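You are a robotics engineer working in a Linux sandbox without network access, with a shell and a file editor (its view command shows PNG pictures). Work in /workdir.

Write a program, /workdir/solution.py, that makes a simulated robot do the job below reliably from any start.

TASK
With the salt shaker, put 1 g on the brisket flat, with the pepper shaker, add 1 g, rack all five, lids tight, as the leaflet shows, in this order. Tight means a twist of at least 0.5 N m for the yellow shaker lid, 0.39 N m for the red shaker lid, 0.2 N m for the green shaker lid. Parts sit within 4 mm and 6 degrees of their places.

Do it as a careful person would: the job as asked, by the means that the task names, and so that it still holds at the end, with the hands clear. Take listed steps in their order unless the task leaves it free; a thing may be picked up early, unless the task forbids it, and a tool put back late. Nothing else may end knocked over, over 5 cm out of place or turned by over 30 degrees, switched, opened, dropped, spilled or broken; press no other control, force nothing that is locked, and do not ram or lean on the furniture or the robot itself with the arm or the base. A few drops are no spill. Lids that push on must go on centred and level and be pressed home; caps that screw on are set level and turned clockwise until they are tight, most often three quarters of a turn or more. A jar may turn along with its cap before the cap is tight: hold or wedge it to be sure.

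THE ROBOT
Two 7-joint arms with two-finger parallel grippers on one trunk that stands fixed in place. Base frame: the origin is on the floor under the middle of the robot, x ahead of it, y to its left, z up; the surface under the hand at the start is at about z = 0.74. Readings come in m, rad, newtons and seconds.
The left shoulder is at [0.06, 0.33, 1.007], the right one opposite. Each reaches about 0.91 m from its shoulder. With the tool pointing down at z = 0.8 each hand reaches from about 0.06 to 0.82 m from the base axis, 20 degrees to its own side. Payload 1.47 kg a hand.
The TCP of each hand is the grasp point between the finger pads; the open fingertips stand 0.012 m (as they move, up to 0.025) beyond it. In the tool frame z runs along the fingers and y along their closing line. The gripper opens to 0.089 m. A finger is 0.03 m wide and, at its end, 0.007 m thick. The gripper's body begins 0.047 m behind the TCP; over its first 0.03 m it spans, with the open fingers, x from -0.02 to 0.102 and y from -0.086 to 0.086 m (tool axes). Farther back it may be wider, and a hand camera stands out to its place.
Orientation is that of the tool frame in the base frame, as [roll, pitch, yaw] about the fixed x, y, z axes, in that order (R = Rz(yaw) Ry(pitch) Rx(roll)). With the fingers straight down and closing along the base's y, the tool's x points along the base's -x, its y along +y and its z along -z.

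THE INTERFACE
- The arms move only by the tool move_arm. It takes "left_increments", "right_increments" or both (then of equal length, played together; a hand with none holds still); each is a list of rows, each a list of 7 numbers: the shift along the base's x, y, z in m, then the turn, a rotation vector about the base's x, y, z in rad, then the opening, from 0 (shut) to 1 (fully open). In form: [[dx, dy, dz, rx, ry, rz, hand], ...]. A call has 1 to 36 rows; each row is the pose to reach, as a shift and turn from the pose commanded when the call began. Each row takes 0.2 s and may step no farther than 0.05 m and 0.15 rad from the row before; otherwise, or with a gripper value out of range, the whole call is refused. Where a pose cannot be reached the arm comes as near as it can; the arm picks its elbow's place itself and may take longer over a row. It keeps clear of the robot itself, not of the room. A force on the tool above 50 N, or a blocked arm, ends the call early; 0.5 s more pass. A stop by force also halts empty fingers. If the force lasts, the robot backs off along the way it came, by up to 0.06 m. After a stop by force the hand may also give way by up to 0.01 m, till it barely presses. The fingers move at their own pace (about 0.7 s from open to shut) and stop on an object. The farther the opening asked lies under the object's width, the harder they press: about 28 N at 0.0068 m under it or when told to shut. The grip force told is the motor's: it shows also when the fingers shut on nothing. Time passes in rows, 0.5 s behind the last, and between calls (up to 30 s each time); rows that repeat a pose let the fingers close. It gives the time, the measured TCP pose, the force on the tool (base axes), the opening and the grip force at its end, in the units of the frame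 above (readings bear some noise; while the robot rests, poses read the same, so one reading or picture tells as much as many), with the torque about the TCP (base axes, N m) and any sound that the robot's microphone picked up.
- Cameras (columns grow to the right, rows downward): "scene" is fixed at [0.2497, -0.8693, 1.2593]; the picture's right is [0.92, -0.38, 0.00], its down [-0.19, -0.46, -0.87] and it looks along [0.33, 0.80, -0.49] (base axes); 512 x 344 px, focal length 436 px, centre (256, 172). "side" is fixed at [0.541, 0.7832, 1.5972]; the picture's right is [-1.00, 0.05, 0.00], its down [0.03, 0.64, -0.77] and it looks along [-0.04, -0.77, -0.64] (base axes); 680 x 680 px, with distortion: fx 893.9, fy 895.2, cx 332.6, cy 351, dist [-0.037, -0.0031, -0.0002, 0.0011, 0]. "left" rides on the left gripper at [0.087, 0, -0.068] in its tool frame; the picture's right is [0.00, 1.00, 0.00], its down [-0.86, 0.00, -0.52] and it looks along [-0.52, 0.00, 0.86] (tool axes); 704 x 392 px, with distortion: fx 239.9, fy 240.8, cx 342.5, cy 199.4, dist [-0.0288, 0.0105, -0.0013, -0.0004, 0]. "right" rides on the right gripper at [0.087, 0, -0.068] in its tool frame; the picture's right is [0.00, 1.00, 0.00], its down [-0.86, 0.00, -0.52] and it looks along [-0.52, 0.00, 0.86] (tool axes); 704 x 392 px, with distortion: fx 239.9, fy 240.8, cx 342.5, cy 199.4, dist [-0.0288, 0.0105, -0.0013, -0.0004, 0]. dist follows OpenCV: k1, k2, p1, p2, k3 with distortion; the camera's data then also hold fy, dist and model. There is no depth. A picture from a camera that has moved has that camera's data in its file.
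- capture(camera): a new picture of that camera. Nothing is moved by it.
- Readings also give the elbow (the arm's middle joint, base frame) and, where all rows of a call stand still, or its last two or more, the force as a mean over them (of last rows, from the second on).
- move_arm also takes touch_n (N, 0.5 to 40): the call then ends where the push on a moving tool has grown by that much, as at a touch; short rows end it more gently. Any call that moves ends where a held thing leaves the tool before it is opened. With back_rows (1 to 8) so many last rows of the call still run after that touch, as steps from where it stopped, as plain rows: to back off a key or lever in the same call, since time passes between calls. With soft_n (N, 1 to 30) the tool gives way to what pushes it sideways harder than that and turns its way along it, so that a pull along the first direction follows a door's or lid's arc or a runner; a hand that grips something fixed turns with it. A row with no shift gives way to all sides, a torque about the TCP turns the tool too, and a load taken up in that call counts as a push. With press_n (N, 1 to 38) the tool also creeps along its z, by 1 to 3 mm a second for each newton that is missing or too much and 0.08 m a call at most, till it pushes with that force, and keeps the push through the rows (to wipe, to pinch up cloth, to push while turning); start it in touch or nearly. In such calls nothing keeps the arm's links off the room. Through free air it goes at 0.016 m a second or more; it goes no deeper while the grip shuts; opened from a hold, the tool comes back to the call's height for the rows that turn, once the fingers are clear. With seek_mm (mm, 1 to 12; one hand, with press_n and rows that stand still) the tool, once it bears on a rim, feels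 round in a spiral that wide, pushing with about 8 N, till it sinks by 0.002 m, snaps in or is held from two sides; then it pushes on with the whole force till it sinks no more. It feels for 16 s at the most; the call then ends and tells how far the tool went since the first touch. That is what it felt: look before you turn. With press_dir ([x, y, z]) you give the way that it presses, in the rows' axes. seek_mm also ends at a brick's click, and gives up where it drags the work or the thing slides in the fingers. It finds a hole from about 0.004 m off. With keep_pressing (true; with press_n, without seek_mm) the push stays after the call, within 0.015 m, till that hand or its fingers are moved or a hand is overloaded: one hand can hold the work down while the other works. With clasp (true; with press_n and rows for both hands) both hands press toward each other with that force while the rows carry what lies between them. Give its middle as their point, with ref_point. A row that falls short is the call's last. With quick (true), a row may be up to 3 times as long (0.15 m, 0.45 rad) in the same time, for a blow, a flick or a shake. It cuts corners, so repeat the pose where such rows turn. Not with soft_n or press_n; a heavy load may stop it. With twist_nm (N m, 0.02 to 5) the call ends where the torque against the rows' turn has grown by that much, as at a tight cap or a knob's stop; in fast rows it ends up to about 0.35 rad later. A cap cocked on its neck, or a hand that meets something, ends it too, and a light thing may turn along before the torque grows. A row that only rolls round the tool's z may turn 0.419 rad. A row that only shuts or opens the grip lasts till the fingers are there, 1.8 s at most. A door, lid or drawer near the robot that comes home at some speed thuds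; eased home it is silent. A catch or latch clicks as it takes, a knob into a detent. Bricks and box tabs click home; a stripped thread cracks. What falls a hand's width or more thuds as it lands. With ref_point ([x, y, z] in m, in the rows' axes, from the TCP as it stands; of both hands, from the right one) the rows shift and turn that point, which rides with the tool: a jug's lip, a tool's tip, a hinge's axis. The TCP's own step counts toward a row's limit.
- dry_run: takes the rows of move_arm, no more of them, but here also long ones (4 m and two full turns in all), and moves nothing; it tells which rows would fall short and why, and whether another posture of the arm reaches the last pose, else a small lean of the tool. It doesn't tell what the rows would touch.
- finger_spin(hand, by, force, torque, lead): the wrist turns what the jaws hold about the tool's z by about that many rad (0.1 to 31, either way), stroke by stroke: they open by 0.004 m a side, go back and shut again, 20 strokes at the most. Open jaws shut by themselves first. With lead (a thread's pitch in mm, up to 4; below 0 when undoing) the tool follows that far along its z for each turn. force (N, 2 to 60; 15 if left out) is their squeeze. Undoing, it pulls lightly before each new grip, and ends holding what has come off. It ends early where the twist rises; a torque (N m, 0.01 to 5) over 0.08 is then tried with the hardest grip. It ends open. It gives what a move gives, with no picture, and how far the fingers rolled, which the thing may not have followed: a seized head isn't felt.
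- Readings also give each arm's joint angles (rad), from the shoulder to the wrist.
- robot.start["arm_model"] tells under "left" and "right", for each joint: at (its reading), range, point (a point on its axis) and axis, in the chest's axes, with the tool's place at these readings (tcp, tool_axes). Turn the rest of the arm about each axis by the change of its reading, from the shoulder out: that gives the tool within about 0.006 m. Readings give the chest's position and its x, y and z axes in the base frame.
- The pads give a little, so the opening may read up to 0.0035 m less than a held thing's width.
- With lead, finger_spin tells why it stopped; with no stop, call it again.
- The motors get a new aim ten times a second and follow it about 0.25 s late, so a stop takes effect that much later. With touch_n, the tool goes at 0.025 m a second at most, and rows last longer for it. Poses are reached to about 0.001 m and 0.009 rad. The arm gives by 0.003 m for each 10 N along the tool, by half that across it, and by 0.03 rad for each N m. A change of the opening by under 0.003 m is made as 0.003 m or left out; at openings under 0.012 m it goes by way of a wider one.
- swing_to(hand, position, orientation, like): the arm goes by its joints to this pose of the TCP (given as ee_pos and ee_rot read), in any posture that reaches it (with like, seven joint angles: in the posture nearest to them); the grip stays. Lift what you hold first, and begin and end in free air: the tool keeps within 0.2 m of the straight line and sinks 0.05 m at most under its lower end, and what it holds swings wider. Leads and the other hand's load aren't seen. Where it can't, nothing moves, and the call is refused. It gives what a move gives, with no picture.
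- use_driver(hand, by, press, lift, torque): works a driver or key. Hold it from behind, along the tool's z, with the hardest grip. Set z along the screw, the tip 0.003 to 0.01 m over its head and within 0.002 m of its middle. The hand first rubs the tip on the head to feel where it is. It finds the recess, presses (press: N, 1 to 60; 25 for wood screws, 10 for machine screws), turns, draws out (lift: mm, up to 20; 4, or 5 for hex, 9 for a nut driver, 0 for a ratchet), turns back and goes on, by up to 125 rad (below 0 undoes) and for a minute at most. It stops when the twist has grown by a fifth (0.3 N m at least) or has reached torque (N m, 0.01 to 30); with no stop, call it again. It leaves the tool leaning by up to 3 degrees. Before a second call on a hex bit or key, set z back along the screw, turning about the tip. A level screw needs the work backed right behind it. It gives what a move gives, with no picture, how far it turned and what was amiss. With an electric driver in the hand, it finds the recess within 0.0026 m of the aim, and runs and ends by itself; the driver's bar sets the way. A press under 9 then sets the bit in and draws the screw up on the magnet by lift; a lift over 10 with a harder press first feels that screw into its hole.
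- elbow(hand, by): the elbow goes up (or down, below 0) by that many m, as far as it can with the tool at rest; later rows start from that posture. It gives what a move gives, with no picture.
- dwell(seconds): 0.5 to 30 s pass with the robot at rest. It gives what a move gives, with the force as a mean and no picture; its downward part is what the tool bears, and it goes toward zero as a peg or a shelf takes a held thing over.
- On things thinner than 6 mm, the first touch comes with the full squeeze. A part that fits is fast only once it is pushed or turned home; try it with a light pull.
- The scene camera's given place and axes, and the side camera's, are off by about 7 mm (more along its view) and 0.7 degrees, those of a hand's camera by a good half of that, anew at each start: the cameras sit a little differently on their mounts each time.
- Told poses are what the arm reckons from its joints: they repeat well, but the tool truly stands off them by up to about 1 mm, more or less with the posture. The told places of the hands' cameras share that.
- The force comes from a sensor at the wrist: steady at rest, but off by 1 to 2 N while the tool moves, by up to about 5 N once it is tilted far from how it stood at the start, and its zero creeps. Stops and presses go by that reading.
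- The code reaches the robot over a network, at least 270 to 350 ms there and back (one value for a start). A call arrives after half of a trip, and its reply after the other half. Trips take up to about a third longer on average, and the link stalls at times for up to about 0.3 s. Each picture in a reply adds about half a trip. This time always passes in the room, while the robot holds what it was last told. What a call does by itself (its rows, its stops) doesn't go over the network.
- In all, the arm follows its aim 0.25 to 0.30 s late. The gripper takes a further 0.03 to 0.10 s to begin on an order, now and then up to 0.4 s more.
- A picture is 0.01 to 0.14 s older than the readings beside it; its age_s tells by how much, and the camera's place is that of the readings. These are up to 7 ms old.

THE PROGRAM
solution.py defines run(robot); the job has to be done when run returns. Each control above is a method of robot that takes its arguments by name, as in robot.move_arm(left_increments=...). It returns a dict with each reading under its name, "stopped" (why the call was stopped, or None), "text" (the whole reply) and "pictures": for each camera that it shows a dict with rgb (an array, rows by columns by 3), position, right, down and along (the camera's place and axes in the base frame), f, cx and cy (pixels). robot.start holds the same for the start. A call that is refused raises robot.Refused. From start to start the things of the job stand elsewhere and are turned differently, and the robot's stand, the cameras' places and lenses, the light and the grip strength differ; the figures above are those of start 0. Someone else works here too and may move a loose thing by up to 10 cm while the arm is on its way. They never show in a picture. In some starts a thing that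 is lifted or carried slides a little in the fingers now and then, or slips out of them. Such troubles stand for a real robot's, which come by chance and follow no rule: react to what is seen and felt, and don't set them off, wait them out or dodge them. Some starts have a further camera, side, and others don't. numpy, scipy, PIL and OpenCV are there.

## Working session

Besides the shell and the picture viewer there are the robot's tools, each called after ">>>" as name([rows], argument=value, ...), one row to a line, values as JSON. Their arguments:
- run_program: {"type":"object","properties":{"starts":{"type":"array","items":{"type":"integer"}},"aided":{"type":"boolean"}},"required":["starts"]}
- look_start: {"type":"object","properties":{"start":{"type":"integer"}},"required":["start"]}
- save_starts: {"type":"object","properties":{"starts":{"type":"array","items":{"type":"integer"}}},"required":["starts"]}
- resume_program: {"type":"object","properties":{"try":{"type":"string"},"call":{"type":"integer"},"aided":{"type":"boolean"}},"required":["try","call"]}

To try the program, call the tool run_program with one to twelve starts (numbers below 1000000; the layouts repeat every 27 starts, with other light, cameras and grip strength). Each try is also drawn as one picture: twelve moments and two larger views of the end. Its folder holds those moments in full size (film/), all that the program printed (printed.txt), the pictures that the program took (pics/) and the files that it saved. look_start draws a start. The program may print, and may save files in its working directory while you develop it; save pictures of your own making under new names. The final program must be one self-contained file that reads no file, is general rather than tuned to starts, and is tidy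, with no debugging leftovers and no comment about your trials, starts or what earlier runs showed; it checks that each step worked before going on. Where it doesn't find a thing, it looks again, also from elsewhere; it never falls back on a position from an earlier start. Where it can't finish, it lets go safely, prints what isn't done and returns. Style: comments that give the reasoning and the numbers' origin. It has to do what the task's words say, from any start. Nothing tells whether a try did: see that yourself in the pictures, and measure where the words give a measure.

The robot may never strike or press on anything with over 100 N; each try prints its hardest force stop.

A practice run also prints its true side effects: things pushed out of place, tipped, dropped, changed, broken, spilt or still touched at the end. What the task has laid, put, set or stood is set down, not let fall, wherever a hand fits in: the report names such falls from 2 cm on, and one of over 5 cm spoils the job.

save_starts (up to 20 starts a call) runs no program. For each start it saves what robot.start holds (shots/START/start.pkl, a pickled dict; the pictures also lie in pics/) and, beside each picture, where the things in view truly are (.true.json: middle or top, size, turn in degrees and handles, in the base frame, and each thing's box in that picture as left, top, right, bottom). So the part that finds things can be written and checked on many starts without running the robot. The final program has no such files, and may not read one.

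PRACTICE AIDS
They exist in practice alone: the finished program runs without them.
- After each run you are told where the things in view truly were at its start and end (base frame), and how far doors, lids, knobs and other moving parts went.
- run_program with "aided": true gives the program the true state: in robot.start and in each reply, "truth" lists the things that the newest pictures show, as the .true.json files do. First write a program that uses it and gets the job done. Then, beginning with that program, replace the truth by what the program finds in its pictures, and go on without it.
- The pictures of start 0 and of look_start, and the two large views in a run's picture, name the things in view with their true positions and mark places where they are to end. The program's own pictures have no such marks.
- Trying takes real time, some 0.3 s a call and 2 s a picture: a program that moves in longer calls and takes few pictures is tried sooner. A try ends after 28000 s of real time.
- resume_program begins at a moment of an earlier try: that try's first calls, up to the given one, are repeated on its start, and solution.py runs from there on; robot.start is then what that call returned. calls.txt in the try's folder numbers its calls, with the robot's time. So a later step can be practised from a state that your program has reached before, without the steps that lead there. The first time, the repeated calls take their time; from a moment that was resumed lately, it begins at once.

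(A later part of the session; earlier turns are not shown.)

```bash
cd /workdir; cat src/p0_head.py src/p2_scene.py
```

```text
"""Season the brisket with salt and pepper, then rack and cap the five shakers.

The leaflet's order is kept: three jars into the rings of their colours, their
lids screwed on, two tins into their rings, their lids pressed on.  Everything
is found with the hand cameras.  Lengths are in m and in the base frame unless
said otherwise; a pose is a pair (TCP position, matrix of the tool's axes).
"""
from dataclasses import dataclass, replace
from functools import lru_cache, partial
from itertools import combinations, product

import cv2
import numpy as np
from scipy import ndimage
from scipy.optimize import least_squares, linear_sum_assignment
from scipy.signal import fftconvolve
from scipy.spatial.transform import Rotation

HANDS = ("left", "right")
UP = np.array([0.0, 0.0, 1.0])
LEVEL = np.array([1.0, 1.0, 0.0])
DEG = np.pi / 180
BENCH = 0.74

# Things go by their colour.  The sizes below are measured on the things themselves.
JARS = ("green", "red", "yellow")
TINS = ("black", "white")
COLOURS = JARS + TINS
SPICE = {"green": "thyme", "red": "paprika", "yellow": "garlic", "black": "pepper", "white": "salt"}
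MEAT_TOP = BENCH + 0.04
CADDY_FLOOR = BENCH + 0.012
CADDY_HALF = np.array([0.112, 0.075])
RING_TOP = BENCH + 0.034
RING_WALL = 0.004
RING_PLACES = {"yellow": (-0.074, 0.036), "red": (0.0, 0.036), "green": (0.074, 0.036),
               "white": (-0.040, -0.036), "black": (0.040, -0.036)}
# Height, radius of the body, radius of the top face: (for a jar, for a tin).
SIZES = {"shaker": ((0.100, 0.023, 0.0214), (0.095, 0.026, 0.0242)),
         "lid": ((0.017, 0.024, 0.0238), (0.017, 0.027, 0.0268)),
         "ring": ((0.022, 0.028, 0.028), (0.022, 0.031, 0.031))}
# How far a lid that is home stands above its shaker's sieve.
LID_CROWN = 0.0035


@dataclass(eq=False)
class Thing:
    """A shaker, a lid or one of the caddy's rings: a cylinder, known by the middle of its top."""
    kind: str
    colour: str
    top: np.ndarray = None
    stood: np.ndarray = None  # its top when it was last picked up
    placed: bool = False  # a shaker in its ring, a lid on its shaker
    held: bool = False
    lying: float = None  # of a shaker that has fallen over: the azimuth that its sieve faces

    def __post_init__(self):
        self.height, self.radius, self.face_radius = SIZES[self.kind][self.colour in TINS]
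        self.name = f"{SPICE[self.colour] if self.kind == 'shaker' else self.colour} {self.kind}"

    @property
    def faint(self):
        """Black against the dark caddy shows too poor an outline to be searched for."""
        return self.colour == "black" and (self.kind == "ring" or self.kind == "lid" and self.placed)

    @property
    def axis(self):
        return UP if self.lying is None else heading(self.lying)

    def gap(self, points):
        """How far these points are from it; below 0 inside."""
        above = (points - self.top) @ self.axis
        return solid_gap(length(points - self.top - above[..., None] * self.axis) - self.radius,
                         np.maximum(above, -self.height - above))


class Trouble(Exception):
    """A step did not work; the message says what was seen or felt."""


class DeadEnd(Trouble):
    """Trouble that trying again would not mend."""


def turn(rotvec):
    return Rotation.from_rotvec(rotvec).as_matrix()


def rotvec_of(matrix):
    return Rotation.from_matrix(matrix).as_rotvec()


def length(v):
    return np.linalg.norm(v, axis=-1)


def unit(v):
    return v / np.maximum(length(v)[..., None], 1e-12)


def heading(azimuth):
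    return np.array([np.cos(azimuth), np.sin(azimuth), 0.0])


def azimuth_of(v):
    return np.arctan2(v[..., 1], v[..., 0])


def wrap(angle):
    return (angle + np.pi) % (2 * np.pi) - np.pi


def at_height(point, z):
    return np.array([point[0], point[1], z])


def solid_gap(beside, beyond):
    """Distance to a prism, from the distances to its wall and to its end."""
    return np.hypot(np.maximum(beside, 0), np.maximum(beyond, 0)) + np.minimum(np.maximum(beside, beyond), 0)


def posed(points, pose):
    """Points of the tool frame in the base frame."""
    return pose[0] + points @ pose[1].T


def spokes(count, axis=UP):
    """Unit vectors evenly spread round an axis."""
    first = unit(np.cross([0.0, 1.0, 0.0] if abs(axis[1]) < 0.9 else UP, axis))
    angles = np.arange(count)[:, None] * 2 * np.pi / count
    return np.cos(angles) * first + np.sin(angles) * np.cross(axis, first)


def cylinder_points(top, radius, height, axis=UP):
    return np.concatenate([top - depth * axis + radius * spokes(12, axis)
                           for depth in np.linspace(0, height, 2 + int(height / 0.02))])


def box_points(low, high, step):
    """Points on the faces of a box."""
    axes = [np.linspace(a, b, int(np.ceil((b - a) / step)) + 1) for a, b in zip(low, high)]
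    grid = np.stack(np.meshgrid(*axes, indexing="ij"), -1).reshape(-1, 3)
    return grid[(np.isclose(grid, low) | np.isclose(grid, high)).any(1)]


def ring_top(caddy, colour):
    """Middle of a ring's mouth for a caddy at (x, y, yaw)."""
    along, across = RING_PLACES[colour]
    return at_height(caddy, RING_TOP) + along * heading(caddy[2]) + across * heading(caddy[2] + np.pi / 2)


# ---------------------------------------------------------------- the hand's shape

FULL_OPEN = 0.0888
PAD_HALF = 0.015
# Palm, body, camera and the bracket opposite, as (low corner, high corner) in the tool frame.
BODY_BOXES = [((-0.020, -0.055, -0.077), (0.065, 0.055, -0.047)),
              ((-0.038, -0.055, -0.150), (0.038, 0.055, -0.070)),
              ((0.065, -0.030, -0.090), (0.105, 0.030, -0.047)),
              ((-0.062, -0.025, -0.120), (-0.030, 0.025, -0.080))]


def fingertip(width):
    """How far the tips stand beyond the TCP: they swing on 55 mm links (12 mm open, 25 mm shut)."""
    return np.sqrt(0.055 ** 2 - (width / 2 - 0.009) ** 2) - 0.030


def finger_boxes(width):
    """Boxes round the finger on the +y side, from its tip up to its links."""
    tip, face = fingertip(width), width / 2
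    return [((-PAD_HALF, face, tip - 0.020), (PAD_HALF, face + 0.008, tip)),
            ((-PAD_HALF, face, tip - 0.036), (PAD_HALF, face + 0.013, tip - 0.020)),
            ((-PAD_HALF, face, tip - 0.048), (PAD_HALF, face + 0.024, tip - 0.036)),
            ((-PAD_HALF, face, tip - 0.060), (PAD_HALF, face + 0.034, tip - 0.048)),
            ((-PAD_HALF, 0.030, -0.100), (PAD_HALF, face + 0.042, tip - 0.060))]


@lru_cache(maxsize=None)
def hand_points(width):
    """Points all over the hand and the wrist, in the tool frame."""
    fingers = [box_points(low, high, 0.012) * (1, side, 1)
               for (low, high), side in product(finger_boxes(width), (1, -1))]
    body = [box_points(low, high, 0.018) for low, high in BODY_BOXES]
    return np.concatenate(fingers + body + [cylinder_points(-0.15 * UP, 0.05, 0.15)])


def tool_axes(azimuth, lean):
    """The tool pointing down and leaned towards an azimuth, with its camera on that side."""
    c, s, lc, ls = np.cos(azimuth), np.sin(azimuth), np.cos(lean), np.sin(lean)
    return np.array([[lc * c, s, ls * c], [lc * s, -c, ls * s], [ls, 0.0, -lc]])


def up_in_tool(lean):
    return np.array([np.sin(lean), 0.0, -np.cos(lean)])


def shifted(pose, shift):
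    return pose[0] + shift, pose[1]


def spun(pose, point, rotvec):
    """A pose turned about a point."""
    return point + turn(rotvec) @ (pose[0] - point), turn(rotvec) @ pose[1]


def between(start, end, step, twist):
    """Poses on the straight way from `start` (left out) to `end`, at most a step and a twist apart."""
    shift, rotvec = end[0] - start[0], rotvec_of(end[1] @ start[1].T)
    shares = np.linspace(0, 1, int(max(length(shift) / step, length(rotvec) / twist)) + 2)[1:, None]
    return list(zip(start[0] + shares * shift, turn(shares * rotvec) @ start[1]))


def along(path, step, twist):
    return [pose for start, end in zip(path, path[1:]) for pose in between(start, end, step, twist)]


# ---------------------------------------------------------------- what stands where

COARSE = Grid(0.005)
LEVEL_STEP = 0.01
LEVELS = BENCH + LEVEL_STEP * np.arange(36)
# The task gives the hand cameras' seats as off by some 4 mm and 0.4 degrees.
MOUNT_SPREAD = np.tile([0.004] * 3 + [0.4 * DEG] * 3, 2)


def score_of(track, tolerance=np.inf):
    """How well a thing was seen; sightings that are out by more than the tolerance count for little."""
    middle = np.median([s.top for s in track], axis=0)
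    return sum(s.quality / (1 + (length(s.top - middle) / tolerance) ** 2) for s in track)


def middle_of(track):
    return np.average([s.top for s in track], axis=0, weights=[s.doubt ** -2 for s in track])


def tracks_in(seen):
    """Group sightings that agree within 18 mm (uncalibrated cameras), best first.

    False ones, such as the leaflet's drawings, fall elsewhere from each viewpoint and stay alone.
    """
    tracks = []
    while seen:
        tops = np.array([s.top for s in seen])
        close = length(tops[:, None] - tops) < 0.018
        members = close[np.argmax(close @ [s.quality for s in seen])]
        tracks.append(list({tuple(s.told_place): s for s, member in zip(seen, members) if member}.values()))
        seen = [s for s, member in zip(seen, members) if not member]
    return sorted((track for track in tracks if len(track) > 1), key=score_of, reverse=True)


def caddy_fit(slots, known):
    """The caddy's (x, y, yaw) from things seen at its slots, leaving out those over 6 mm off; or None.

    Its known yaw counts for as much as two rings would, unless it has clearly been turned.
    """
    for count in range(len(slots), 1, -1):
        for chosen in combinations(slots, count):
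            # A racked shaker has 2 mm of play, so a bare ring counts for more.
            weights = np.array([1.0 if thing.kind == "ring" else 0.1 for thing in chosen])
            model = np.array([complex(*RING_PLACES[thing.colour]) for thing in chosen])
            seen = np.array([complex(*thing.top[:2]) for thing in chosen])
            model_middle, seen_middle = (np.average(z, weights=weights) for z in (model, seen))
            pointer = np.sum(weights * (seen - seen_middle) * np.conj(model - model_middle))
            if known is not None and abs(wrap(np.angle(pointer) - known[2])) < 3 * DEG:
                pointer += 2 * 0.04 ** 2 * np.exp(1j * known[2])
            middle = seen_middle - pointer / abs(pointer) * model_middle
            if np.abs(middle + pointer / abs(pointer) * model - seen).max() < 0.006:
                return np.array([middle.real, middle.imag, np.angle(pointer)])
    return None


class Scene:
    """What is known of the bench: the parts, the caddy, the brisket and the room that is left."""

    def __init__(self):
        self.things = {(kind, colour): Thing(kind, colour) for kind in SIZES for colour in COLOURS}
        self.caddy = self.meat = self.room = None
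        self.mounts = {hand: np.zeros(6) for hand in HANDS}
        self.tracks, self.open_tracks = [], {}

    def host_of(self, thing):
        return self.things["ring" if thing.kind == "shaker" else "shaker", thing.colour]

    def parts(self):
        return [t for t in self.things.values() if t.kind != "ring" and t.top is not None]

    def exposed(self):
        """The things on the bench and in the caddy whose tops lie open."""
        covered = [self.host_of(thing) for thing in self.things.values() if thing.placed]
        return [thing for thing in self.things.values() if not thing.held and thing not in covered]

    def seat_of(self, thing):
        """Where a part's top is to end."""
        host = self.host_of(thing).top
        return at_height(host, CADDY_FLOOR + thing.height) if thing.kind == "shaker" else host + LID_CROWN * UP

    @staticmethod
    def height_of(thing):
        return RING_TOP if thing.kind == "ring" else thing.top[2] if thing.placed else BENCH + thing.height

    def calibrate(self):
        """Find the cameras' seats for which the sightings of each thing agree best."""
        tracks = [track for track in self.tracks if len(track) > 1]
        if not tracks:
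            return
        seen = [sighting for track in tracks for sighting in track]
        owner = np.repeat(np.arange(len(tracks)), [len(track) for track in tracks])
        weight = np.array([1 / sighting.doubt for sighting in seen])

        def misfit(x):
            xy = traced(seen, dict(zip(HANDS, x.reshape(2, 6))))[:, :2]
            middles = np.array([np.bincount(owner, c * weight ** 2) for c in xy.T]) / np.bincount(owner, weight ** 2)
            return np.r_[((xy - middles.T[owner]) * weight[:, None]).ravel(), x / MOUNT_SPREAD]

        best = least_squares(misfit, np.concatenate([self.mounts[hand] for hand in HANDS]), loss="soft_l1",
                             x_scale=MOUNT_SPREAD, max_nfev=10).x
        self.mounts = dict(zip(HANDS, best.reshape(2, 6)))
        for sighting, top in zip(seen, traced(seen, self.mounts)):
            sighting.top = top

    def take_in(self, views, fallen=False):
        """Find everything afresh in pictures from all round; returns the names of what was not found.

        With `fallen`, shakers that do not show upright are looked for on their sides.
        """
        exposed = [thing for thing in self.exposed() if not thing.faint]
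        shakers = [thing for thing in exposed if thing.kind == "shaker"]
        # The coloured things come first, since they calibrate the cameras for the look-alike sieves.
        tracks = {thing: self._tracks_of(thing, views) for thing in exposed if thing not in shakers}
        found = {thing: tracks[thing][0] for thing in tracks if tracks[thing]}
        self._learn_from(found, views)
        self._place_caddy(list(found))
        sieves = self._tell_apart(shakers, views)
        self._learn_from(sieves, views)
        found.update(sieves)
        lost = [thing for thing in exposed if thing not in found and thing.kind != "ring"]
        missing = [thing.name for thing in lost if not (fallen and self._find_fallen(views, thing, lost))]
        if not self._place_caddy(list(found)):
            missing.append("caddy")
        lid = self.things["lid", "black"]
        if lid.faint and not any(self._shows_lid(view, lid) for view in views):
            missing.append(lid.name)
        if not self.find_meat(views) and self.meat is None:
            missing.append("brisket")
        if not missing:
            self._map_room(views)
        return missing

    def _tracks_of(self, thing, views):
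        return tracks_in([sighting for view in views for sighting in search(view, thing, self.height_of(thing))])

    def _learn_from(self, found, views):
        self.tracks += found.values()
        self.open_tracks = {}
        self.calibrate()
        for view in views:
            view.mount(self.mounts[view.hand])
        for thing, track in found.items():
            thing.top, thing.lying = middle_of(track), None

    def _find_fallen(self, views, thing, lost):
        if thing.kind != "shaker" or thing.placed or self.room is None:
            return False
        floor = COARSE.at(BENCH)
        # It lies near where it left the hand, on bare bench; the bench's dark edge is at x = 0.3.
        allowed = ((length(floor - thing.top) < 0.3) & (self.room[..., 2] > 0.01) & (self.beside_caddy(floor) > 0.01)
                   & (floor[..., 0] > 0.32))
        fit = find_lying(views, thing, [part for part in self.parts() if part not in lost], allowed)
        if fit:
            thing.top, thing.lying = fit
        return bool(fit)

    def _tell_apart(self, shakers, views):
        """Share the sieves out among the shakers by their size and height, and the colours of the labels below."""
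        sieves = [(track, shaker) for shaker in {(s.radius, s.placed): s for s in shakers}.values()
                  for track in self._tracks_of(shaker, views)
                  # From some sides an empty ring passes for a sieve.
                  if shaker.placed or self.caddy is None or self.beside_caddy(middle_of(track)) > 0]
        # A sieve is found at wrong heights too, but only at its true one do the pictures agree within 2 mm.
        bodies = {}
        for track, shaker in sorted(sieves, key=lambda pair: -score_of(pair[0], 0.002)):
            body = replace(shaker, top=middle_of(track), lying=None)
            if all(length((body.top - other.top) * LEVEL) > 0.04 for other in bodies):
                bodies[body] = track
        worth = np.zeros((len(shakers), len(bodies)))
        for column, (body, track) in enumerate(bodies.items()):
            nearer = [[other for other in bodies if len(bodies[other]) > 2
                       and length(other.top - view.place) < length(body.top - view.place)] for view in views]
            votes = sum(label_votes(view, body, view.clear_above(BENCH, hiding)) for view, hiding in zip(views, nearer))
            for row, shaker in enumerate(shakers):
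                if (shaker.radius, shaker.placed) == (body.radius, body.placed):
                    share = votes[COLOURS.index(shaker.colour)] / (votes.sum() + 0.2)
                    worth[row, column] = min(2.8 * score_of(track, 0.002) / len(views), 1) + 2 * share
        tracks = list(bodies.values())
        return {shakers[row]: tracks[column] for row, column in zip(*linear_sum_assignment(worth, maximize=True))
                if worth[row, column] > 0.6}

    def _place_caddy(self, seen):
        """Fit the caddy to what was seen of it; what it holds unseen goes along."""
        caddy = caddy_fit([thing for thing in seen if thing.kind == "ring" or thing.placed], self.caddy)
        if caddy is None:
            return False
        self.caddy = caddy
        for thing in self.things.values():
            slot = ring_top(caddy, thing.colour)
            if thing.kind == "ring" and (thing not in seen or length(thing.top - slot) > 0.006):
                thing.top = slot
            elif thing.placed and thing not in seen and length((thing.top - slot) * LEVEL) > 0.006:
                thing.top = at_height(slot, thing.top[2])
        return True

    def find_meat(self, views):
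        """Take the brisket's place from the view that looks most steeply down on all of it."""
        seen = [(view, meat_sighting(view, view.clear_above(MEAT_TOP, self.parts()))) for view in views]
        seen = [(length((meat - view.place) * LEVEL), meat) for view, meat in seen if meat is not None]
        if seen:
            self.meat = min(seen, key=lambda pair: pair[0])[1]
        return bool(seen)

    def watch(self, view):
        """Bring what one more picture shows up to date; returns the things seen in it."""
        seen = {}
        # Coloured things first: they tell where the caddy has taken the look-alike sieves.
        for sieves in (False, True):
            for thing in self.exposed():
                sighting = self._follow(view, thing) if (thing.kind == "shaker") == sieves else None
                if sighting:
                    if thing not in self.open_tracks or length(sighting.top - thing.top) > 0.003:
                        self.open_tracks[thing] = []
                        self.tracks.append(self.open_tracks[thing])
                    self.open_tracks[thing].append(sighting)
                    seen[thing], thing.top = sighting, sighting.top
            self._place_caddy(list(seen))
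        self.calibrate()
        view.mount(self.mounts[view.hand])
        for thing, sighting in seen.items():
            thing.top = traced([sighting], self.mounts)[0]
            if thing.kind == "lid" and thing.placed:
                self.host_of(thing).top = at_height(thing.top, self.host_of(thing).top[2])
        self._place_caddy(list(seen))
        lid = self.things["lid", "black"]
        return list(seen) + [lid] * (lid.faint and not lid.held and self._shows_lid(view, lid))

    def _shows_lid(self, view, lid):
        """Does a plain face show in the lid's place, where else its shaker's sieve would?"""
        towards = view.place - lid.top
        return bool(length(towards * LEVEL) < towards[2]
                    and face_fits(view, lid, lid.top, view.clear_above(lid.top[2], self.parts())))

    def _follow(self, view, thing):
        """See a thing where it was; if that place is in plain view and empty, look round it."""
        towards = view.place - thing.top
        if length(towards * LEVEL) > 1.7 * towards[2] or thing.lying is not None or thing.faint and thing.kind == "lid":
            return None
        mask = view.clear_above(thing.top[2], self.parts())
        visible = np.mean(view.sample(mask, view.pixels(thing.top + thing.radius * spokes(24))))
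        sighting = sighting_at(view, thing, thing.top, mask, expected=True) if visible > 0.55 else None
        if sighting or visible < 0.8 or thing.faint:
            return sighting
        # A loose thing may be moved by 0.1 m.  Racked sieves look alike, so they only sway.
        reach = 0.02 if thing.kind == "shaker" and thing.placed else 0.13
        others = [t for t in self.parts() if t is not thing and t.kind == thing.kind and not t.held]
        found = [s for s in search(view, thing, thing.top[2]) if length(s.top - thing.top) < reach
                 and all(length((s.top - other.top) * LEVEL) > 0.035 for other in others)]
        return max(found, key=lambda s: s.quality, default=None)

    def beside_caddy(self, points):
        local = (points * LEVEL - at_height(self.caddy, 0)) @ turn(self.caddy[2] * UP)
        return solid_gap(*np.moveaxis(np.abs(local[..., :2]) - CADDY_HALF, -1, 0))

    def _map_room(self, views):
        """Map all else that stands about: space is free where some camera saw bare bench through it."""
        carved = 19  # levels, up to 0.18 m over the bench; the cameras pass too near the higher ones
        floor = COARSE.at(BENCH)
        free = np.zeros(floor.shape[:2] + (len(LEVELS),), bool)
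        shown = np.zeros(floor.shape[:2], bool)
        for view in views:
            wood = bare_bench(view)
            shown |= view.sample(cv2.erode(view.clear_above(BENCH, self.parts()), None, iterations=4),
                                 view.pixels(floor)) > 0
            for k in range(carved):
                free[..., k] |= view.sample(wood, view.pixels(COARSE.at(LEVELS[k]))) > 0
        # Between the robot and x = 0.38 there is only the bench's front edge.
        explained = (floor[..., 0] < 0.38) | (self.beside_caddy(floor) < 0.012)
        for thing in self.parts():
            explained |= thing.gap(COARSE.at(thing.top[2])) < 0.010
        footprint = ndimage.binary_opening(shown & ~free[..., 0] & ~explained, np.ones((3, 3)))
        solid = footprint[..., None] & ~free
        solid[..., carved:] = ndimage.binary_opening(solid[..., carved - 1], np.ones((8, 8)))[..., None]
        # No bench shows through the air over the pan, which reaches 0.18 m from the brisket's middle.
        pan = length((floor - self.meat) * LEVEL) < 0.19
        solid[pan] &= LEVELS <= MEAT_TOP + 0.001
        # Nor through that over the wide leaflets at the back, which lean away by 1 for each 1.6 up.
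        leaflet = ndimage.binary_opening(footprint, np.ones((8, 30)))
        leaflet = ndimage.binary_dilation(leaflet, iterations=3) & footprint & ~pan
        front = np.where(leaflet, floor[..., 0], np.inf).min(0)
        leaflet &= front > 0.7
        solid[leaflet] &= LEVELS < (BENCH + 0.025 + 1.7 * (floor[..., 0] - front))[leaflet, None]
        self.room = ndimage.distance_transform_edt(~solid, sampling=(COARSE.step, COARSE.step, LEVEL_STEP))
        # The erosion has widened every thing by some 4 mm.
        self.room = np.float32(np.where(solid, -0.004, self.room + 0.002))

    def clearance(self, points, ignore=()):
        """Least distance from these points to anything that stands on the bench."""
        level = np.clip(np.rint((points[:, 2] - BENCH) / LEVEL_STEP).astype(int), 0, len(LEVELS) - 1)
        low = points[points[:, 2] <= max(BENCH + 0.15, points[:, 2].min())]  # no part is taller than 0.12 m
        middle, spread = (low.max(0) + low.min(0)) / 2, np.ptp(low, axis=0) / 2
        gaps = [self.room[(*COARSE.cells(points), level)].min(),
                solid_gap(self.beside_caddy(low), low[:, 2] - RING_TOP).min()]
        for thing in self.parts():
            if not thing.held and thing not in ignore and np.all(np.abs(thing.top - middle)[:2] < spread[:2] + 0.13):
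                gaps.append(thing.gap(low).min())
        return min(gaps)
```

```bash
cd /workdir; cat src/p1_vision.py
```

```text
# ---------------------------------------------------------------- pictures

# Each picture is balanced so that the bench takes this colour; that removes the
# camera's cast and exposure.
WOOD = np.array([175.0, 130.0, 82.0])
# Channel mixes that are high on a thing and low on wood and on the caddy.  They are
# linear, so blur does not shift their edges.
MIX = {"red": (1.0, -1.0, 0.0), "green": (-1.0, 1.0, 0.0), "yellow": (0.0, 1.0, -1.0),
       "white": (-0.65, 0.0, 1.0), "black": (-0.7, 0.0, 0.0), "light": (0.3, 0.3, 0.3)}


def shade_of(rgb, light=1.0):
    """Name of each balanced colour: one of COLOURS, or "" for wood and the rest.

    A sheen adds to all channels alike, so hues go by the channels' differences.
    """
    r, g, b = np.moveaxis(np.asarray(rgb, float), -1, 0)
    warm, ochre = r - g, g - b
    grey = (np.abs(warm) < 6 + 0.12 * r) & (ochre < 6 + 0.17 * r)
    return np.select([(warm < -2 - 0.08 * g) & (ochre > 3), (warm > 12 + 0.22 * r) & (ochre < 0.45 * warm),
                      (ochre > 1.6 * warm) & (ochre > 10 + 0.25 * r), grey & (r < 0.75 * light * WOOD[0]), grey],
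                     ["green", "red", "yellow", "black", "white"], "")


class View:
    """One picture of a hand camera, with the geometry to go between pixels and space."""

    def __init__(self, picture, hand, pose, width, mount, usual_gains):
        self.hand = hand
        self.told_place = np.array(picture["position"], float)
        self.told_axes = Rotation.from_matrix(
            np.column_stack([picture[k] for k in ("right", "down", "along")])).as_matrix()
        self.focal = np.array([picture["f"], picture.get("fy", picture["f"])])
        self.middle = np.array([picture["cx"], picture["cy"]])
        self.dist = np.array(picture.get("dist", np.zeros(5)), float)
        self.mount(mount)
        raw = picture["rgb"].astype(np.float32)
        self.clear = np.zeros(raw.shape[:2], np.uint8)
        self.clear[3:-12, 3:-3] = 1  # the palm shows along the lower border
        for (low, high), side in product(finger_boxes(width)[:4], (1, -1)):
            self.hide(self.clear, posed(box_points(low, high, 1.0) * (1, side, 1), pose), 6)
        self.gains = self._wood_gains(raw, usual_gains)
        self.rgb = raw * np.float32(self.gains)

    def mount(self, error):
        """Allow for the camera's seat on its mount: a shift and a turn in its own axes."""
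        self.place = self.told_place + self.told_axes @ error[:3]
        self.axes = self.told_axes @ turn(error[3:])
        self.top_views = {}

    def _wood_gains(self, raw, usual):
        sample = raw[::4, ::4][self.clear[::4, ::4] > 0] + 1.0
        r, g, b = sample.T
        brown = (r > 70) & (r < 250) & (g > 0.58 * r) & (g < 0.92 * r) & (b > 0.42 * g) & (b < 0.80 * g)
        if brown.mean() < 0.12 and usual is not None:
            return usual
        return WOOD / np.median(sample[brown] if brown.any() else sample, axis=0)

    def pixels(self, points):
        local = (points - self.place) @ self.axes
        depth = np.maximum(local[..., 2], 1e-3)
        x, y = local[..., 0] / depth, local[..., 1] / depth
        k1, k2, p1, p2, k3 = self.dist
        r2 = np.minimum(x * x + y * y, 4.0)
        radial = 1 + r2 * (k1 + r2 * (k2 + r2 * k3))
        bent = np.stack([x * radial + 2 * p1 * x * y + p2 * (r2 + 2 * x * x),
                         y * radial + p1 * (r2 + 2 * y * y) + 2 * p2 * x * y], -1)
        return np.clip(bent * self.focal + self.middle, -9999, 9999)

    def hide(self, mask, points, border):
        """Strike a convex body, and a border of so many pixels, from a mask."""
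        if np.min((points - self.place) @ self.axes[:, 2]) > 0.005:
            hull = cv2.convexHull(self.pixels(points).astype(np.int32))
            cv2.fillConvexPoly(mask, hull, 0)
            cv2.polylines(mask, [hull], True, 0, 2 * border)

    def clear_above(self, z, things):
        """Mask of what is hidden neither by the fingers nor by the things' parts above height z."""
        mask = self.clear.copy()
        for thing in things:
            points = cylinder_points(thing.top, thing.radius, thing.height, thing.axis)
            if points[:, 2].max() > z + 0.005:
                self.hide(mask, np.maximum(points, (-np.inf, -np.inf, z)), 3)
        return mask

    @staticmethod
    def sample(image, pixels):
        """Values of an image at a row or grid of pixels; 0 outside the picture."""
        grid = np.float32(pixels if pixels.ndim == 3 else pixels[None])
        values = cv2.remap(image, grid[..., 0], grid[..., 1], cv2.INTER_LINEAR)
        return values if pixels.ndim == 3 else values[0]

    def top_view(self, z):
        """The picture laid onto the level plane at height z."""
        if z not in self.top_views:
            self.top_views[z] = self.sample(self.rgb, self.pixels(FINE.at(z)))
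        return self.top_views[z]

    def colours(self, points, mask):
        """Balanced colours at those of the points that the mask leaves in view."""
        pixels = self.pixels(points)
        return self.sample(self.rgb, pixels)[self.sample(mask, pixels) > 0]

    def edges(self, points, outward, axis, mixes, reach):
        """Look across an outline, `reach` pixels to both sides, for where its colour ends.

        Gives the edge pixels, the outline's normals, and which points had an edge.
        """
        start = self.pixels(points)
        normal = unit((self.pixels(points + 1e-3 * np.cross(axis, outward)) - start)[:, ::-1] * (1, -1))
        normal *= np.sign(np.sum(normal * (self.pixels(points + 1e-3 * outward) - start), 1))[:, None]
        steps = np.arange(-reach - 2.0, reach + 2.01, 0.25)
        profile = np.sum(self.sample(self.rgb, start[:, None] + steps[:, None] * normal[:, None])
                         * mixes[:, None], -1)
        fall = -4 * ndimage.gaussian_filter1d(profile, 3.0, axis=1, order=1, mode="nearest")[:, 7:-7]
        steps = steps[7:-7]
        best = np.clip(np.argmax(fall * np.exp(-0.25 * (steps / reach) ** 2), 1), 1, len(steps) - 2)
        before, peak, after = (fall[np.arange(len(best)), best + k] for k in (-1, 0, 1))
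        bend = np.minimum(before - 2 * peak + after, -1e-6)
        offset = steps[best] + 0.25 * np.clip(0.5 * (before - after) / bend, -2, 2)
        # 2.5 grey levels a pixel is above the wood's grain and the camera's noise.
        return start + offset[:, None] * normal, normal, (peak > 2.5) & (np.abs(offset) < reach)


def outline_of(view, thing, top, axis):
    """The edges of a thing that show cleanly: offsets from its top, their outward sense, their mixes."""
    outward = spokes(48, axis)
    offsets = thing.face_radius * outward
    mixes = np.tile(MIX["white" if thing.kind == "shaker" else thing.colour], (len(outward), 1))
    towards = view.place - top
    near = outward @ towards > thing.radius
    wall_shows = (length(view.pixels(top + offsets - thing.height * axis) - view.pixels(top + offsets))
                  * np.abs(outward @ unit(towards - axis * (towards @ axis)))) > 2.5
    keep = np.ones(len(outward), bool)
    if thing.kind == "ring":
        # No wall shows outside the rim's far half, nor inside its near half.  The black
        # ring's rim is as grey as the caddy, so there the edges to its darker walls serve.
        inner = ~near if thing.colour == "black" else near
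        offsets[inner] -= RING_WALL * outward[inner]
        outward[inner] *= -1
        if thing.colour == "black":
            mixes[:] = MIX["light"]
    elif thing.kind == "lid" and thing.colour == "black":
        offsets[near] -= thing.height * axis  # top and wall look alike, so take the foot
    elif thing.kind == "lid":
        mixes[near] = MIX["light"]  # the wall is darker than the top
        keep = ~near | wall_shows
    return offsets[keep], outward[keep], mixes[keep]


def fit_top(view, thing, guess, mask, axis=UP, freedom=np.eye(3)[:2], reaches=(5.0, 3.0, 2.0)):
    """Move a thing's outline onto the edges in a picture, along the rows of `freedom`.

    Gives its top, the share of the visible outline that lies on an edge, and the visible share.
    """
    top = np.array(guess, float)
    for reach in reaches:
        offsets, outward, mixes = outline_of(view, thing, top, axis)
        if len(offsets) < 12:
            return top, 0.0, 0.0
        edge, normal, found = view.edges(top + offsets, outward, axis, mixes, reach)
        visible = view.sample(mask, view.pixels(top + offsets)) > 0
        found &= visible
        if found.sum() < 8:
            return top, 0.0, visible.mean()

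        def misfit(middle):
            return np.sum((view.pixels(middle + offsets) - edge) * normal, 1)[found]

        # Reweighted least squares in mm: stray edges lose their say as the tolerance narrows.
        # Blur and shade swell or shrink a whole outline by up to a pixel; that is the last unknown.
        error, step = misfit(top), np.zeros(len(freedom) + 1)
        slope = np.column_stack([misfit(top + 1e-3 * way) - error for way in freedom] + [np.ones(len(error))])
        for tolerance in reach / np.array([1.2, 2.0, 3.0, 4.0]):
            weight = 1 / (1 + ((error + slope @ step) / tolerance) ** 2) ** 2
            step = -np.linalg.solve(slope.T @ (slope * weight[:, None]) + np.diag([0.02] * len(freedom) + [4.0]),
                                    slope.T @ (error * weight))
        top = top + 1e-3 * step[:-1] @ freedom
    # An edge counts within a pixel or 0.6 mm, whichever is more.
    tolerance = max(1.0, 0.0006 * view.focal[0] / length(top - view.place))
    return top, np.sum(np.abs(misfit(top) + np.clip(step[-1], -1, 1)) < tolerance) / visible.sum(), visible.mean()


LABEL = (0.028, 0.060)  # a label reaches from and to so far under its shaker's top
DISC = np.concatenate([spokes(int(6 + 40 * k)) * k for k in np.linspace(0.1, 0.85, 7)])


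def face_fits(view, thing, top, mask):
    """Is there the plain coloured face of a lid, the rim of a ring, or a pale sieve with its holes?"""
    if thing.kind == "ring":
        rim = view.colours(top + (thing.radius - RING_WALL / 2) * spokes(36), mask)
        floor = view.colours(top + 0.6 * thing.radius * DISC, mask)
        if len(rim) < 12 or len(floor) < 30:
            return False
        return thing.colour == "black" or (
            np.mean(shade_of(rim, 0.6) == thing.colour) > 0.4
            and np.median(rim @ MIX[thing.colour]) > np.percentile(floor @ MIX[thing.colour], 25) + 6)
    colours = view.colours(top + thing.face_radius * DISC, mask)
    around = view.colours(top + 1.5 * thing.radius * spokes(24), mask)
    if len(colours) < 60 or len(around) < 6:
        return False
    bright = colours.mean(1)
    jumps = np.percentile(np.abs(np.diff(bright)), 85)
    if thing.kind == "lid":
        # A sheen changes slowly across a lid; a sieve's holes make sudden dark spots.
        # Black and white are told apart against the bench, which shares the lid's light.
        shades = shade_of(colours, np.percentile(around[:, 0], 75) / WOOD[0])
        wanted = TINS if thing.placed and thing.colour in TINS else thing.colour
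        return np.mean(np.isin(shades, wanted)) > 0.8 and jumps < 0.07 * (np.median(bright) + 60)
    # A tin's sieve is bare metal and may mirror the dark hand.
    plate = shade_of(np.median(colours[bright >= np.median(bright)], axis=0))
    return plate in TINS and jumps > 0.09 * np.median(bright)


class Grid:
    """A level raster over the bench."""

    def __init__(self, step):
        self.low, self.step = np.array([0.24, -0.70]), step
        axes = [np.arange(a, b, step) for a, b in zip(self.low, (1.06, 0.56))]
        self.xy = np.stack(np.meshgrid(*axes, indexing="ij"), -1)

    def at(self, z):
        return np.dstack([self.xy, np.full(self.xy.shape[:2], z)])

    def cells(self, points):
        index = np.rint((points[..., :2] - self.low) / self.step).astype(int)
        index = np.clip(index, 0, np.array(self.xy.shape[:2]) - 1)
        return index[..., 0], index[..., 1]


FINE = Grid(0.0025)


def round_spots(image, radius, count):
    """Places in a top view where a patch of high values ends in a circle of this radius."""
    gx, gy = np.gradient(cv2.GaussianBlur(image, (0, 0), 0.7))
    slope = (gx + 1j * gy) / (np.hypot(gx, gy) + 4.0)  # its direction counts, its steepness hardly
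    half = int(radius / FINE.step) + 3
    dx, dy = np.mgrid[-half:half + 1, -half:half + 1]
    band = np.exp(-0.5 * (np.hypot(dx, dy) - radius / FINE.step) ** 2)
    circle = band / band.sum() * np.exp(-1j * np.arctan2(dy, dx))
    score = fftconvolve(np.complex64(slope), np.complex64(circle), "same").real.copy()
    peaks = np.argwhere((score == cv2.dilate(score, np.ones((9, 9), np.uint8))) & (score > 0.2))
    return FINE.xy[tuple(peaks[np.argsort(-score[tuple(peaks.T)])[:count]].T)]


class Sighting:
    """The middle of a thing's top as a ray of the camera, which can be traced anew for a better mount."""

    def __init__(self, view, top, quality):
        self.hand, self.told_place, self.told_axes = view.hand, view.told_place, view.told_axes
        self.top, self.quality = top, quality
        self.ray = (top - view.place) @ view.axes
        # Half a pixel on the level plane, and the steadiness of the told camera place.
        self.doubt = 0.0001 + 0.5 * (self.ray @ self.ray) / (view.focal[0] * (view.place[2] - top[2]))


def traced(seen, mounts):
    """Where the rays of these sightings meet the heights of their things."""
    error = np.array([mounts[s.hand] for s in seen])
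    axes = np.array([s.told_axes for s in seen])
    place = np.array([s.told_place for s in seen]) + np.einsum("nij,nj->ni", axes, error[:, :3])
    ray = np.einsum("nij,njk,nk->ni", axes, turn(error[:, 3:]), np.array([s.ray for s in seen]))
    return place + ray * ((np.array([s.top[2] for s in seen]) - place[:, 2]) / ray[:, 2])[:, None]


def sighting_at(view, thing, guess, mask, expected=False):
    """The thing within about 4 mm of this place, if both its outline and its face are there.

    Where it is expected, a clean outline will do: the hand's shadow changes the face's colour.
    """
    reach = np.clip(0.004 * view.focal[0] / length(guess - view.place), 5.0, 10.0)
    top, match, visible = fit_top(view, thing, guess, mask, reaches=(reach, 3.0, 2.0))
    if match > 0.68 and visible > 0.55 and (expected and match > 0.8 or face_fits(view, thing, top, mask)):
        return Sighting(view, top, match * visible)
    return None


def search(view, thing, z):
    """Sightings of whatever looks like this thing, with its top at height z, in a whole picture."""
    sieve = thing.kind == "shaker"
    image = view.top_view(z) @ np.float32(MIX["white" if sieve else thing.colour])
    guesses = [at_height(xy, z) for xy in round_spots(image, thing.face_radius, 10 if sieve else 5)]
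    seen = [sighting_at(view, thing, guess, view.clear) for guess in guesses
            if thing.kind == "ring" or face_fits(view, thing, guess, view.clear)]
    return [sighting for sighting in seen if sighting]


def label_votes(view, shaker, mask):
    """How much of each colour a shaker's label shows to this camera, by COLOURS."""
    towards = (view.place - shaker.top) * LEVEL
    if length(towards) < 0.3 * (view.place[2] - shaker.top[2]):
        return np.zeros(len(COLOURS))
    # All labels cover the band from 40 to 60 mm under the top.
    points = np.array([shaker.top + shaker.radius * way - depth * UP for way in spokes(36)
                       if way @ unit(towards) > 0.6 for depth in np.linspace(0.04, 0.06, 5)])
    shades = shade_of(view.colours(points, mask), 0.6)  # walls get less light than the bench
    return np.array([np.sum(shades == colour) for colour in COLOURS]) / len(points)


def lying_pattern(shaker):
    """Points on and round a shaker that lies with its middle at the origin and its sieve towards +x.

    Gives them with the weights that each lends to the cues: its label's colour, any colour but the wood's.
    """
    half, radius, points, weights = shaker.height / 2, shaker.radius, [], []
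    for x, y in product(np.linspace(-1, 1, 14) * (half - 0.004), np.array([-0.65, 0.0, 0.65]) * radius):
        colour = 2.0 if LABEL[0] < half - x < LABEL[1] else -0.5
        if shaker.colour == "red" and half - x > LABEL[0]:
            colour = 0.8  # the paprika is as red as its label
        clear_glass = shaker.colour in JARS and half - x < LABEL[0]
        points += [(x, y, np.sqrt(radius ** 2 - y * y)), (x, np.sign(y) * (radius + 0.009), 0.0) if y else
                   (np.sign(x) * (half + 0.014), 0.4 * x, 0.0)]
        weights += [(colour, 0.0 if clear_glass else 1.0), (-0.25, -0.5)]
    return np.array(points), np.array(weights) / len(points)


def lying_cues(view, colour):
    """Per pixel: whether it has this label's colour, and how unlike wood it is."""
    rgb = cv2.GaussianBlur(view.rgb, (0, 0), 1.0)
    hue = np.diff(np.log(rgb + 8), axis=-1) - np.diff(np.log(WOOD + 8))
    return np.float32(np.dstack([shade_of(rgb, 0.8) == colour, np.clip(length(hue / (0.09, 0.18)) - 0.6, 0, 1)]))


def holes_at(views, masks, middle, axis):
    """How spotted an upright face is in the pictures that look at it; 0.04 (a plain one) if none does."""
    first = np.cross(UP, axis)
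    points = middle + 0.02 * (DISC[:, :1] * first + DISC[:, 1:2] * UP)
    spotted, weights = [0.04], [0.02]
    for view, mask in zip(views, masks):
        bright, facing = view.colours(points, mask).sum(-1), unit(view.place - middle) @ axis
        if facing > 0.35 and len(bright) > 0.8 * len(points):
            spotted.append(np.percentile(np.abs(np.diff(bright)), 85) / (np.median(bright) + 60))
            weights.append(facing ** 2)
    return np.average(spotted, weights=weights)


def find_lying(views, shaker, others, allowed):
    """The top of a shaker that lies on an allowed part of the bench, and its sieve's azimuth; or None."""
    masks = [np.float32(view.clear_above(BENCH, others) > 0) for view in views]
    cues = [lying_cues(view, shaker.colour) * mask[..., None] for view, mask in zip(views, masks)]
    pattern, weights = lying_pattern(shaker)

    def seen_at(points):
        """The cues at a grid of points, as a mean over the pictures that show them."""
        pixels = [view.pixels(points) for view in views]
        count = sum(View.sample(mask, p) for mask, p in zip(masks, pixels))
        return sum(View.sample(cue, p) for cue, p in zip(cues, pixels)) / (count + 0.5)[..., None]

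    def best_of(middle, shifts, azimuths):
        tries = [(middle + (dx, dy, 0), azimuth) for dx, dy, azimuth in product(shifts, shifts, azimuths)]
        points = np.array([place + pattern @ turn(azimuth * UP).T for place, azimuth in tries])
        scores = np.sum(seen_at(points) * weights, (1, 2))
        return scores.max(), *tries[np.argmax(scores)]

    # The label shows from all sides, so patches of its colour tell where to try the whole shape.
    patches = allowed * cv2.GaussianBlur(seen_at(COARSE.at(BENCH + 1.7 * shaker.radius))[..., 0], (0, 0), 2.0)
    peaks = np.argwhere((patches == cv2.dilate(patches, np.ones((7, 7), np.uint8))) & (patches > 0.2))
    rough = [best_of(at_height(COARSE.xy[tuple(peak)], BENCH + shaker.radius), np.arange(-2, 3) * 0.007,
                     np.arange(24) * 15 * DEG) for peak in peaks[np.argsort(-patches[tuple(peaks.T)])[:5]]]
    score, middle, azimuth = max(rough, key=lambda fit: fit[0] - 0.4 * length(fit[1] - shaker.top),
                                 default=(0.0, None, None))
    if score < 0.3:
        return None
    ends = []
    for end in (azimuth, azimuth + np.pi):
        place = best_of(middle, np.arange(-4, 5) * 0.007, [end])[1]
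        score, place, end = best_of(place, np.arange(-3, 4) * 0.003, end + np.arange(-3, 4) * 4 * DEG)
        top = place + shaker.height / 2 * heading(end)
        ends.append((score + 2 * holes_at(views, masks, top, heading(end)), top, end))
    return max(ends, key=lambda fit: fit[0])[1:]


def bare_bench(view):
    """Mask of the pixels that surely show the bench: smooth, wood-coloured, and part of a large patch."""
    rgb = cv2.GaussianBlur(view.rgb, (0, 0), 0.8)
    r, g, b = np.moveaxis(rgb, -1, 0)
    wood = (r > 60) & (g > 0.64 * r) & (g < 0.86 * r) & (b > 0.48 * g) & (b < 0.82 * g) & (view.clear > 0)
    if not wood.any():
        return np.uint8(wood)
    # Polished steel mirrors the wood's colour, but has sharper edges than its grain.
    rough = cv2.morphologyEx(np.log(rgb + 20), cv2.MORPH_GRADIENT, np.ones((3, 3), np.uint8)).max(-1)
    wood = np.uint8(wood & (rough < max(0.085, 2.5 * np.median(rough[wood]))))
    labels, _ = ndimage.label(cv2.erode(wood, cv2.getStructuringElement(cv2.MORPH_ELLIPSE, (5, 5))))
    return np.uint8((labels > 0) & (np.bincount(labels.ravel())[labels] > 2500))


def meat_sighting(view, mask):
    """Middle of the brisket's top, if the picture shows all of it."""
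    pixels = view.pixels(FINE.at(MEAT_TOP - 0.005))
    r, g, b = np.moveaxis(cv2.GaussianBlur(view.sample(view.rgb, pixels), (0, 0), 1.5), -1, 0)
    shown = np.pad(view.sample(mask, pixels)[4:-4, 4:-4], 4) > 0
    # Meat is redder than the caddy, and has less ochre in it than the bench and the floor.
    red = (r - g > 28) & (g - b < 0.35 * (r - g))
    # It has half as much green in it as red; the smoker's paint has under a third.
    meaty = cv2.morphologyEx(np.uint8(shown & red & (g > 0.39 * r)), cv2.MORPH_CLOSE, np.ones((5, 5), np.uint8))
    disc = cv2.getStructuringElement(cv2.MORPH_ELLIPSE, (17, 17))
    labels, count = ndimage.label(cv2.morphologyEx(np.uint8(ndimage.binary_fill_holes(meaty)), cv2.MORPH_OPEN, disc))
    for blob in (labels == k for k in range(1, count + 1)):
        # The flat is about 0.2 by 0.13 m with round corners, and the pan shows all round it.
        if 0.016 < blob.sum() * FINE.step ** 2 < 0.031:
            away = ndimage.distance_transform_edt(~blob) * FINE.step
            if np.mean((shown & ~red)[(away > 0.003) & (away < 0.01)]) > 0.88:
                return at_height(FINE.xy[blob].mean(0), MEAT_TOP)
    return None


def tone_of(view, meat):
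    """By what share the brisket's middle, where the grains land, is lighter than the meat round it."""
    def tone(radii):
        points = meat + np.concatenate([radius * spokes(int(8000 * radius)) for radius in radii])
        return np.log(view.sample(view.rgb, view.pixels(points)) + 10).mean()

    return tone(np.arange(0.001, 0.03, 0.001)) - tone(np.arange(0.04, 0.05, 0.001))
```

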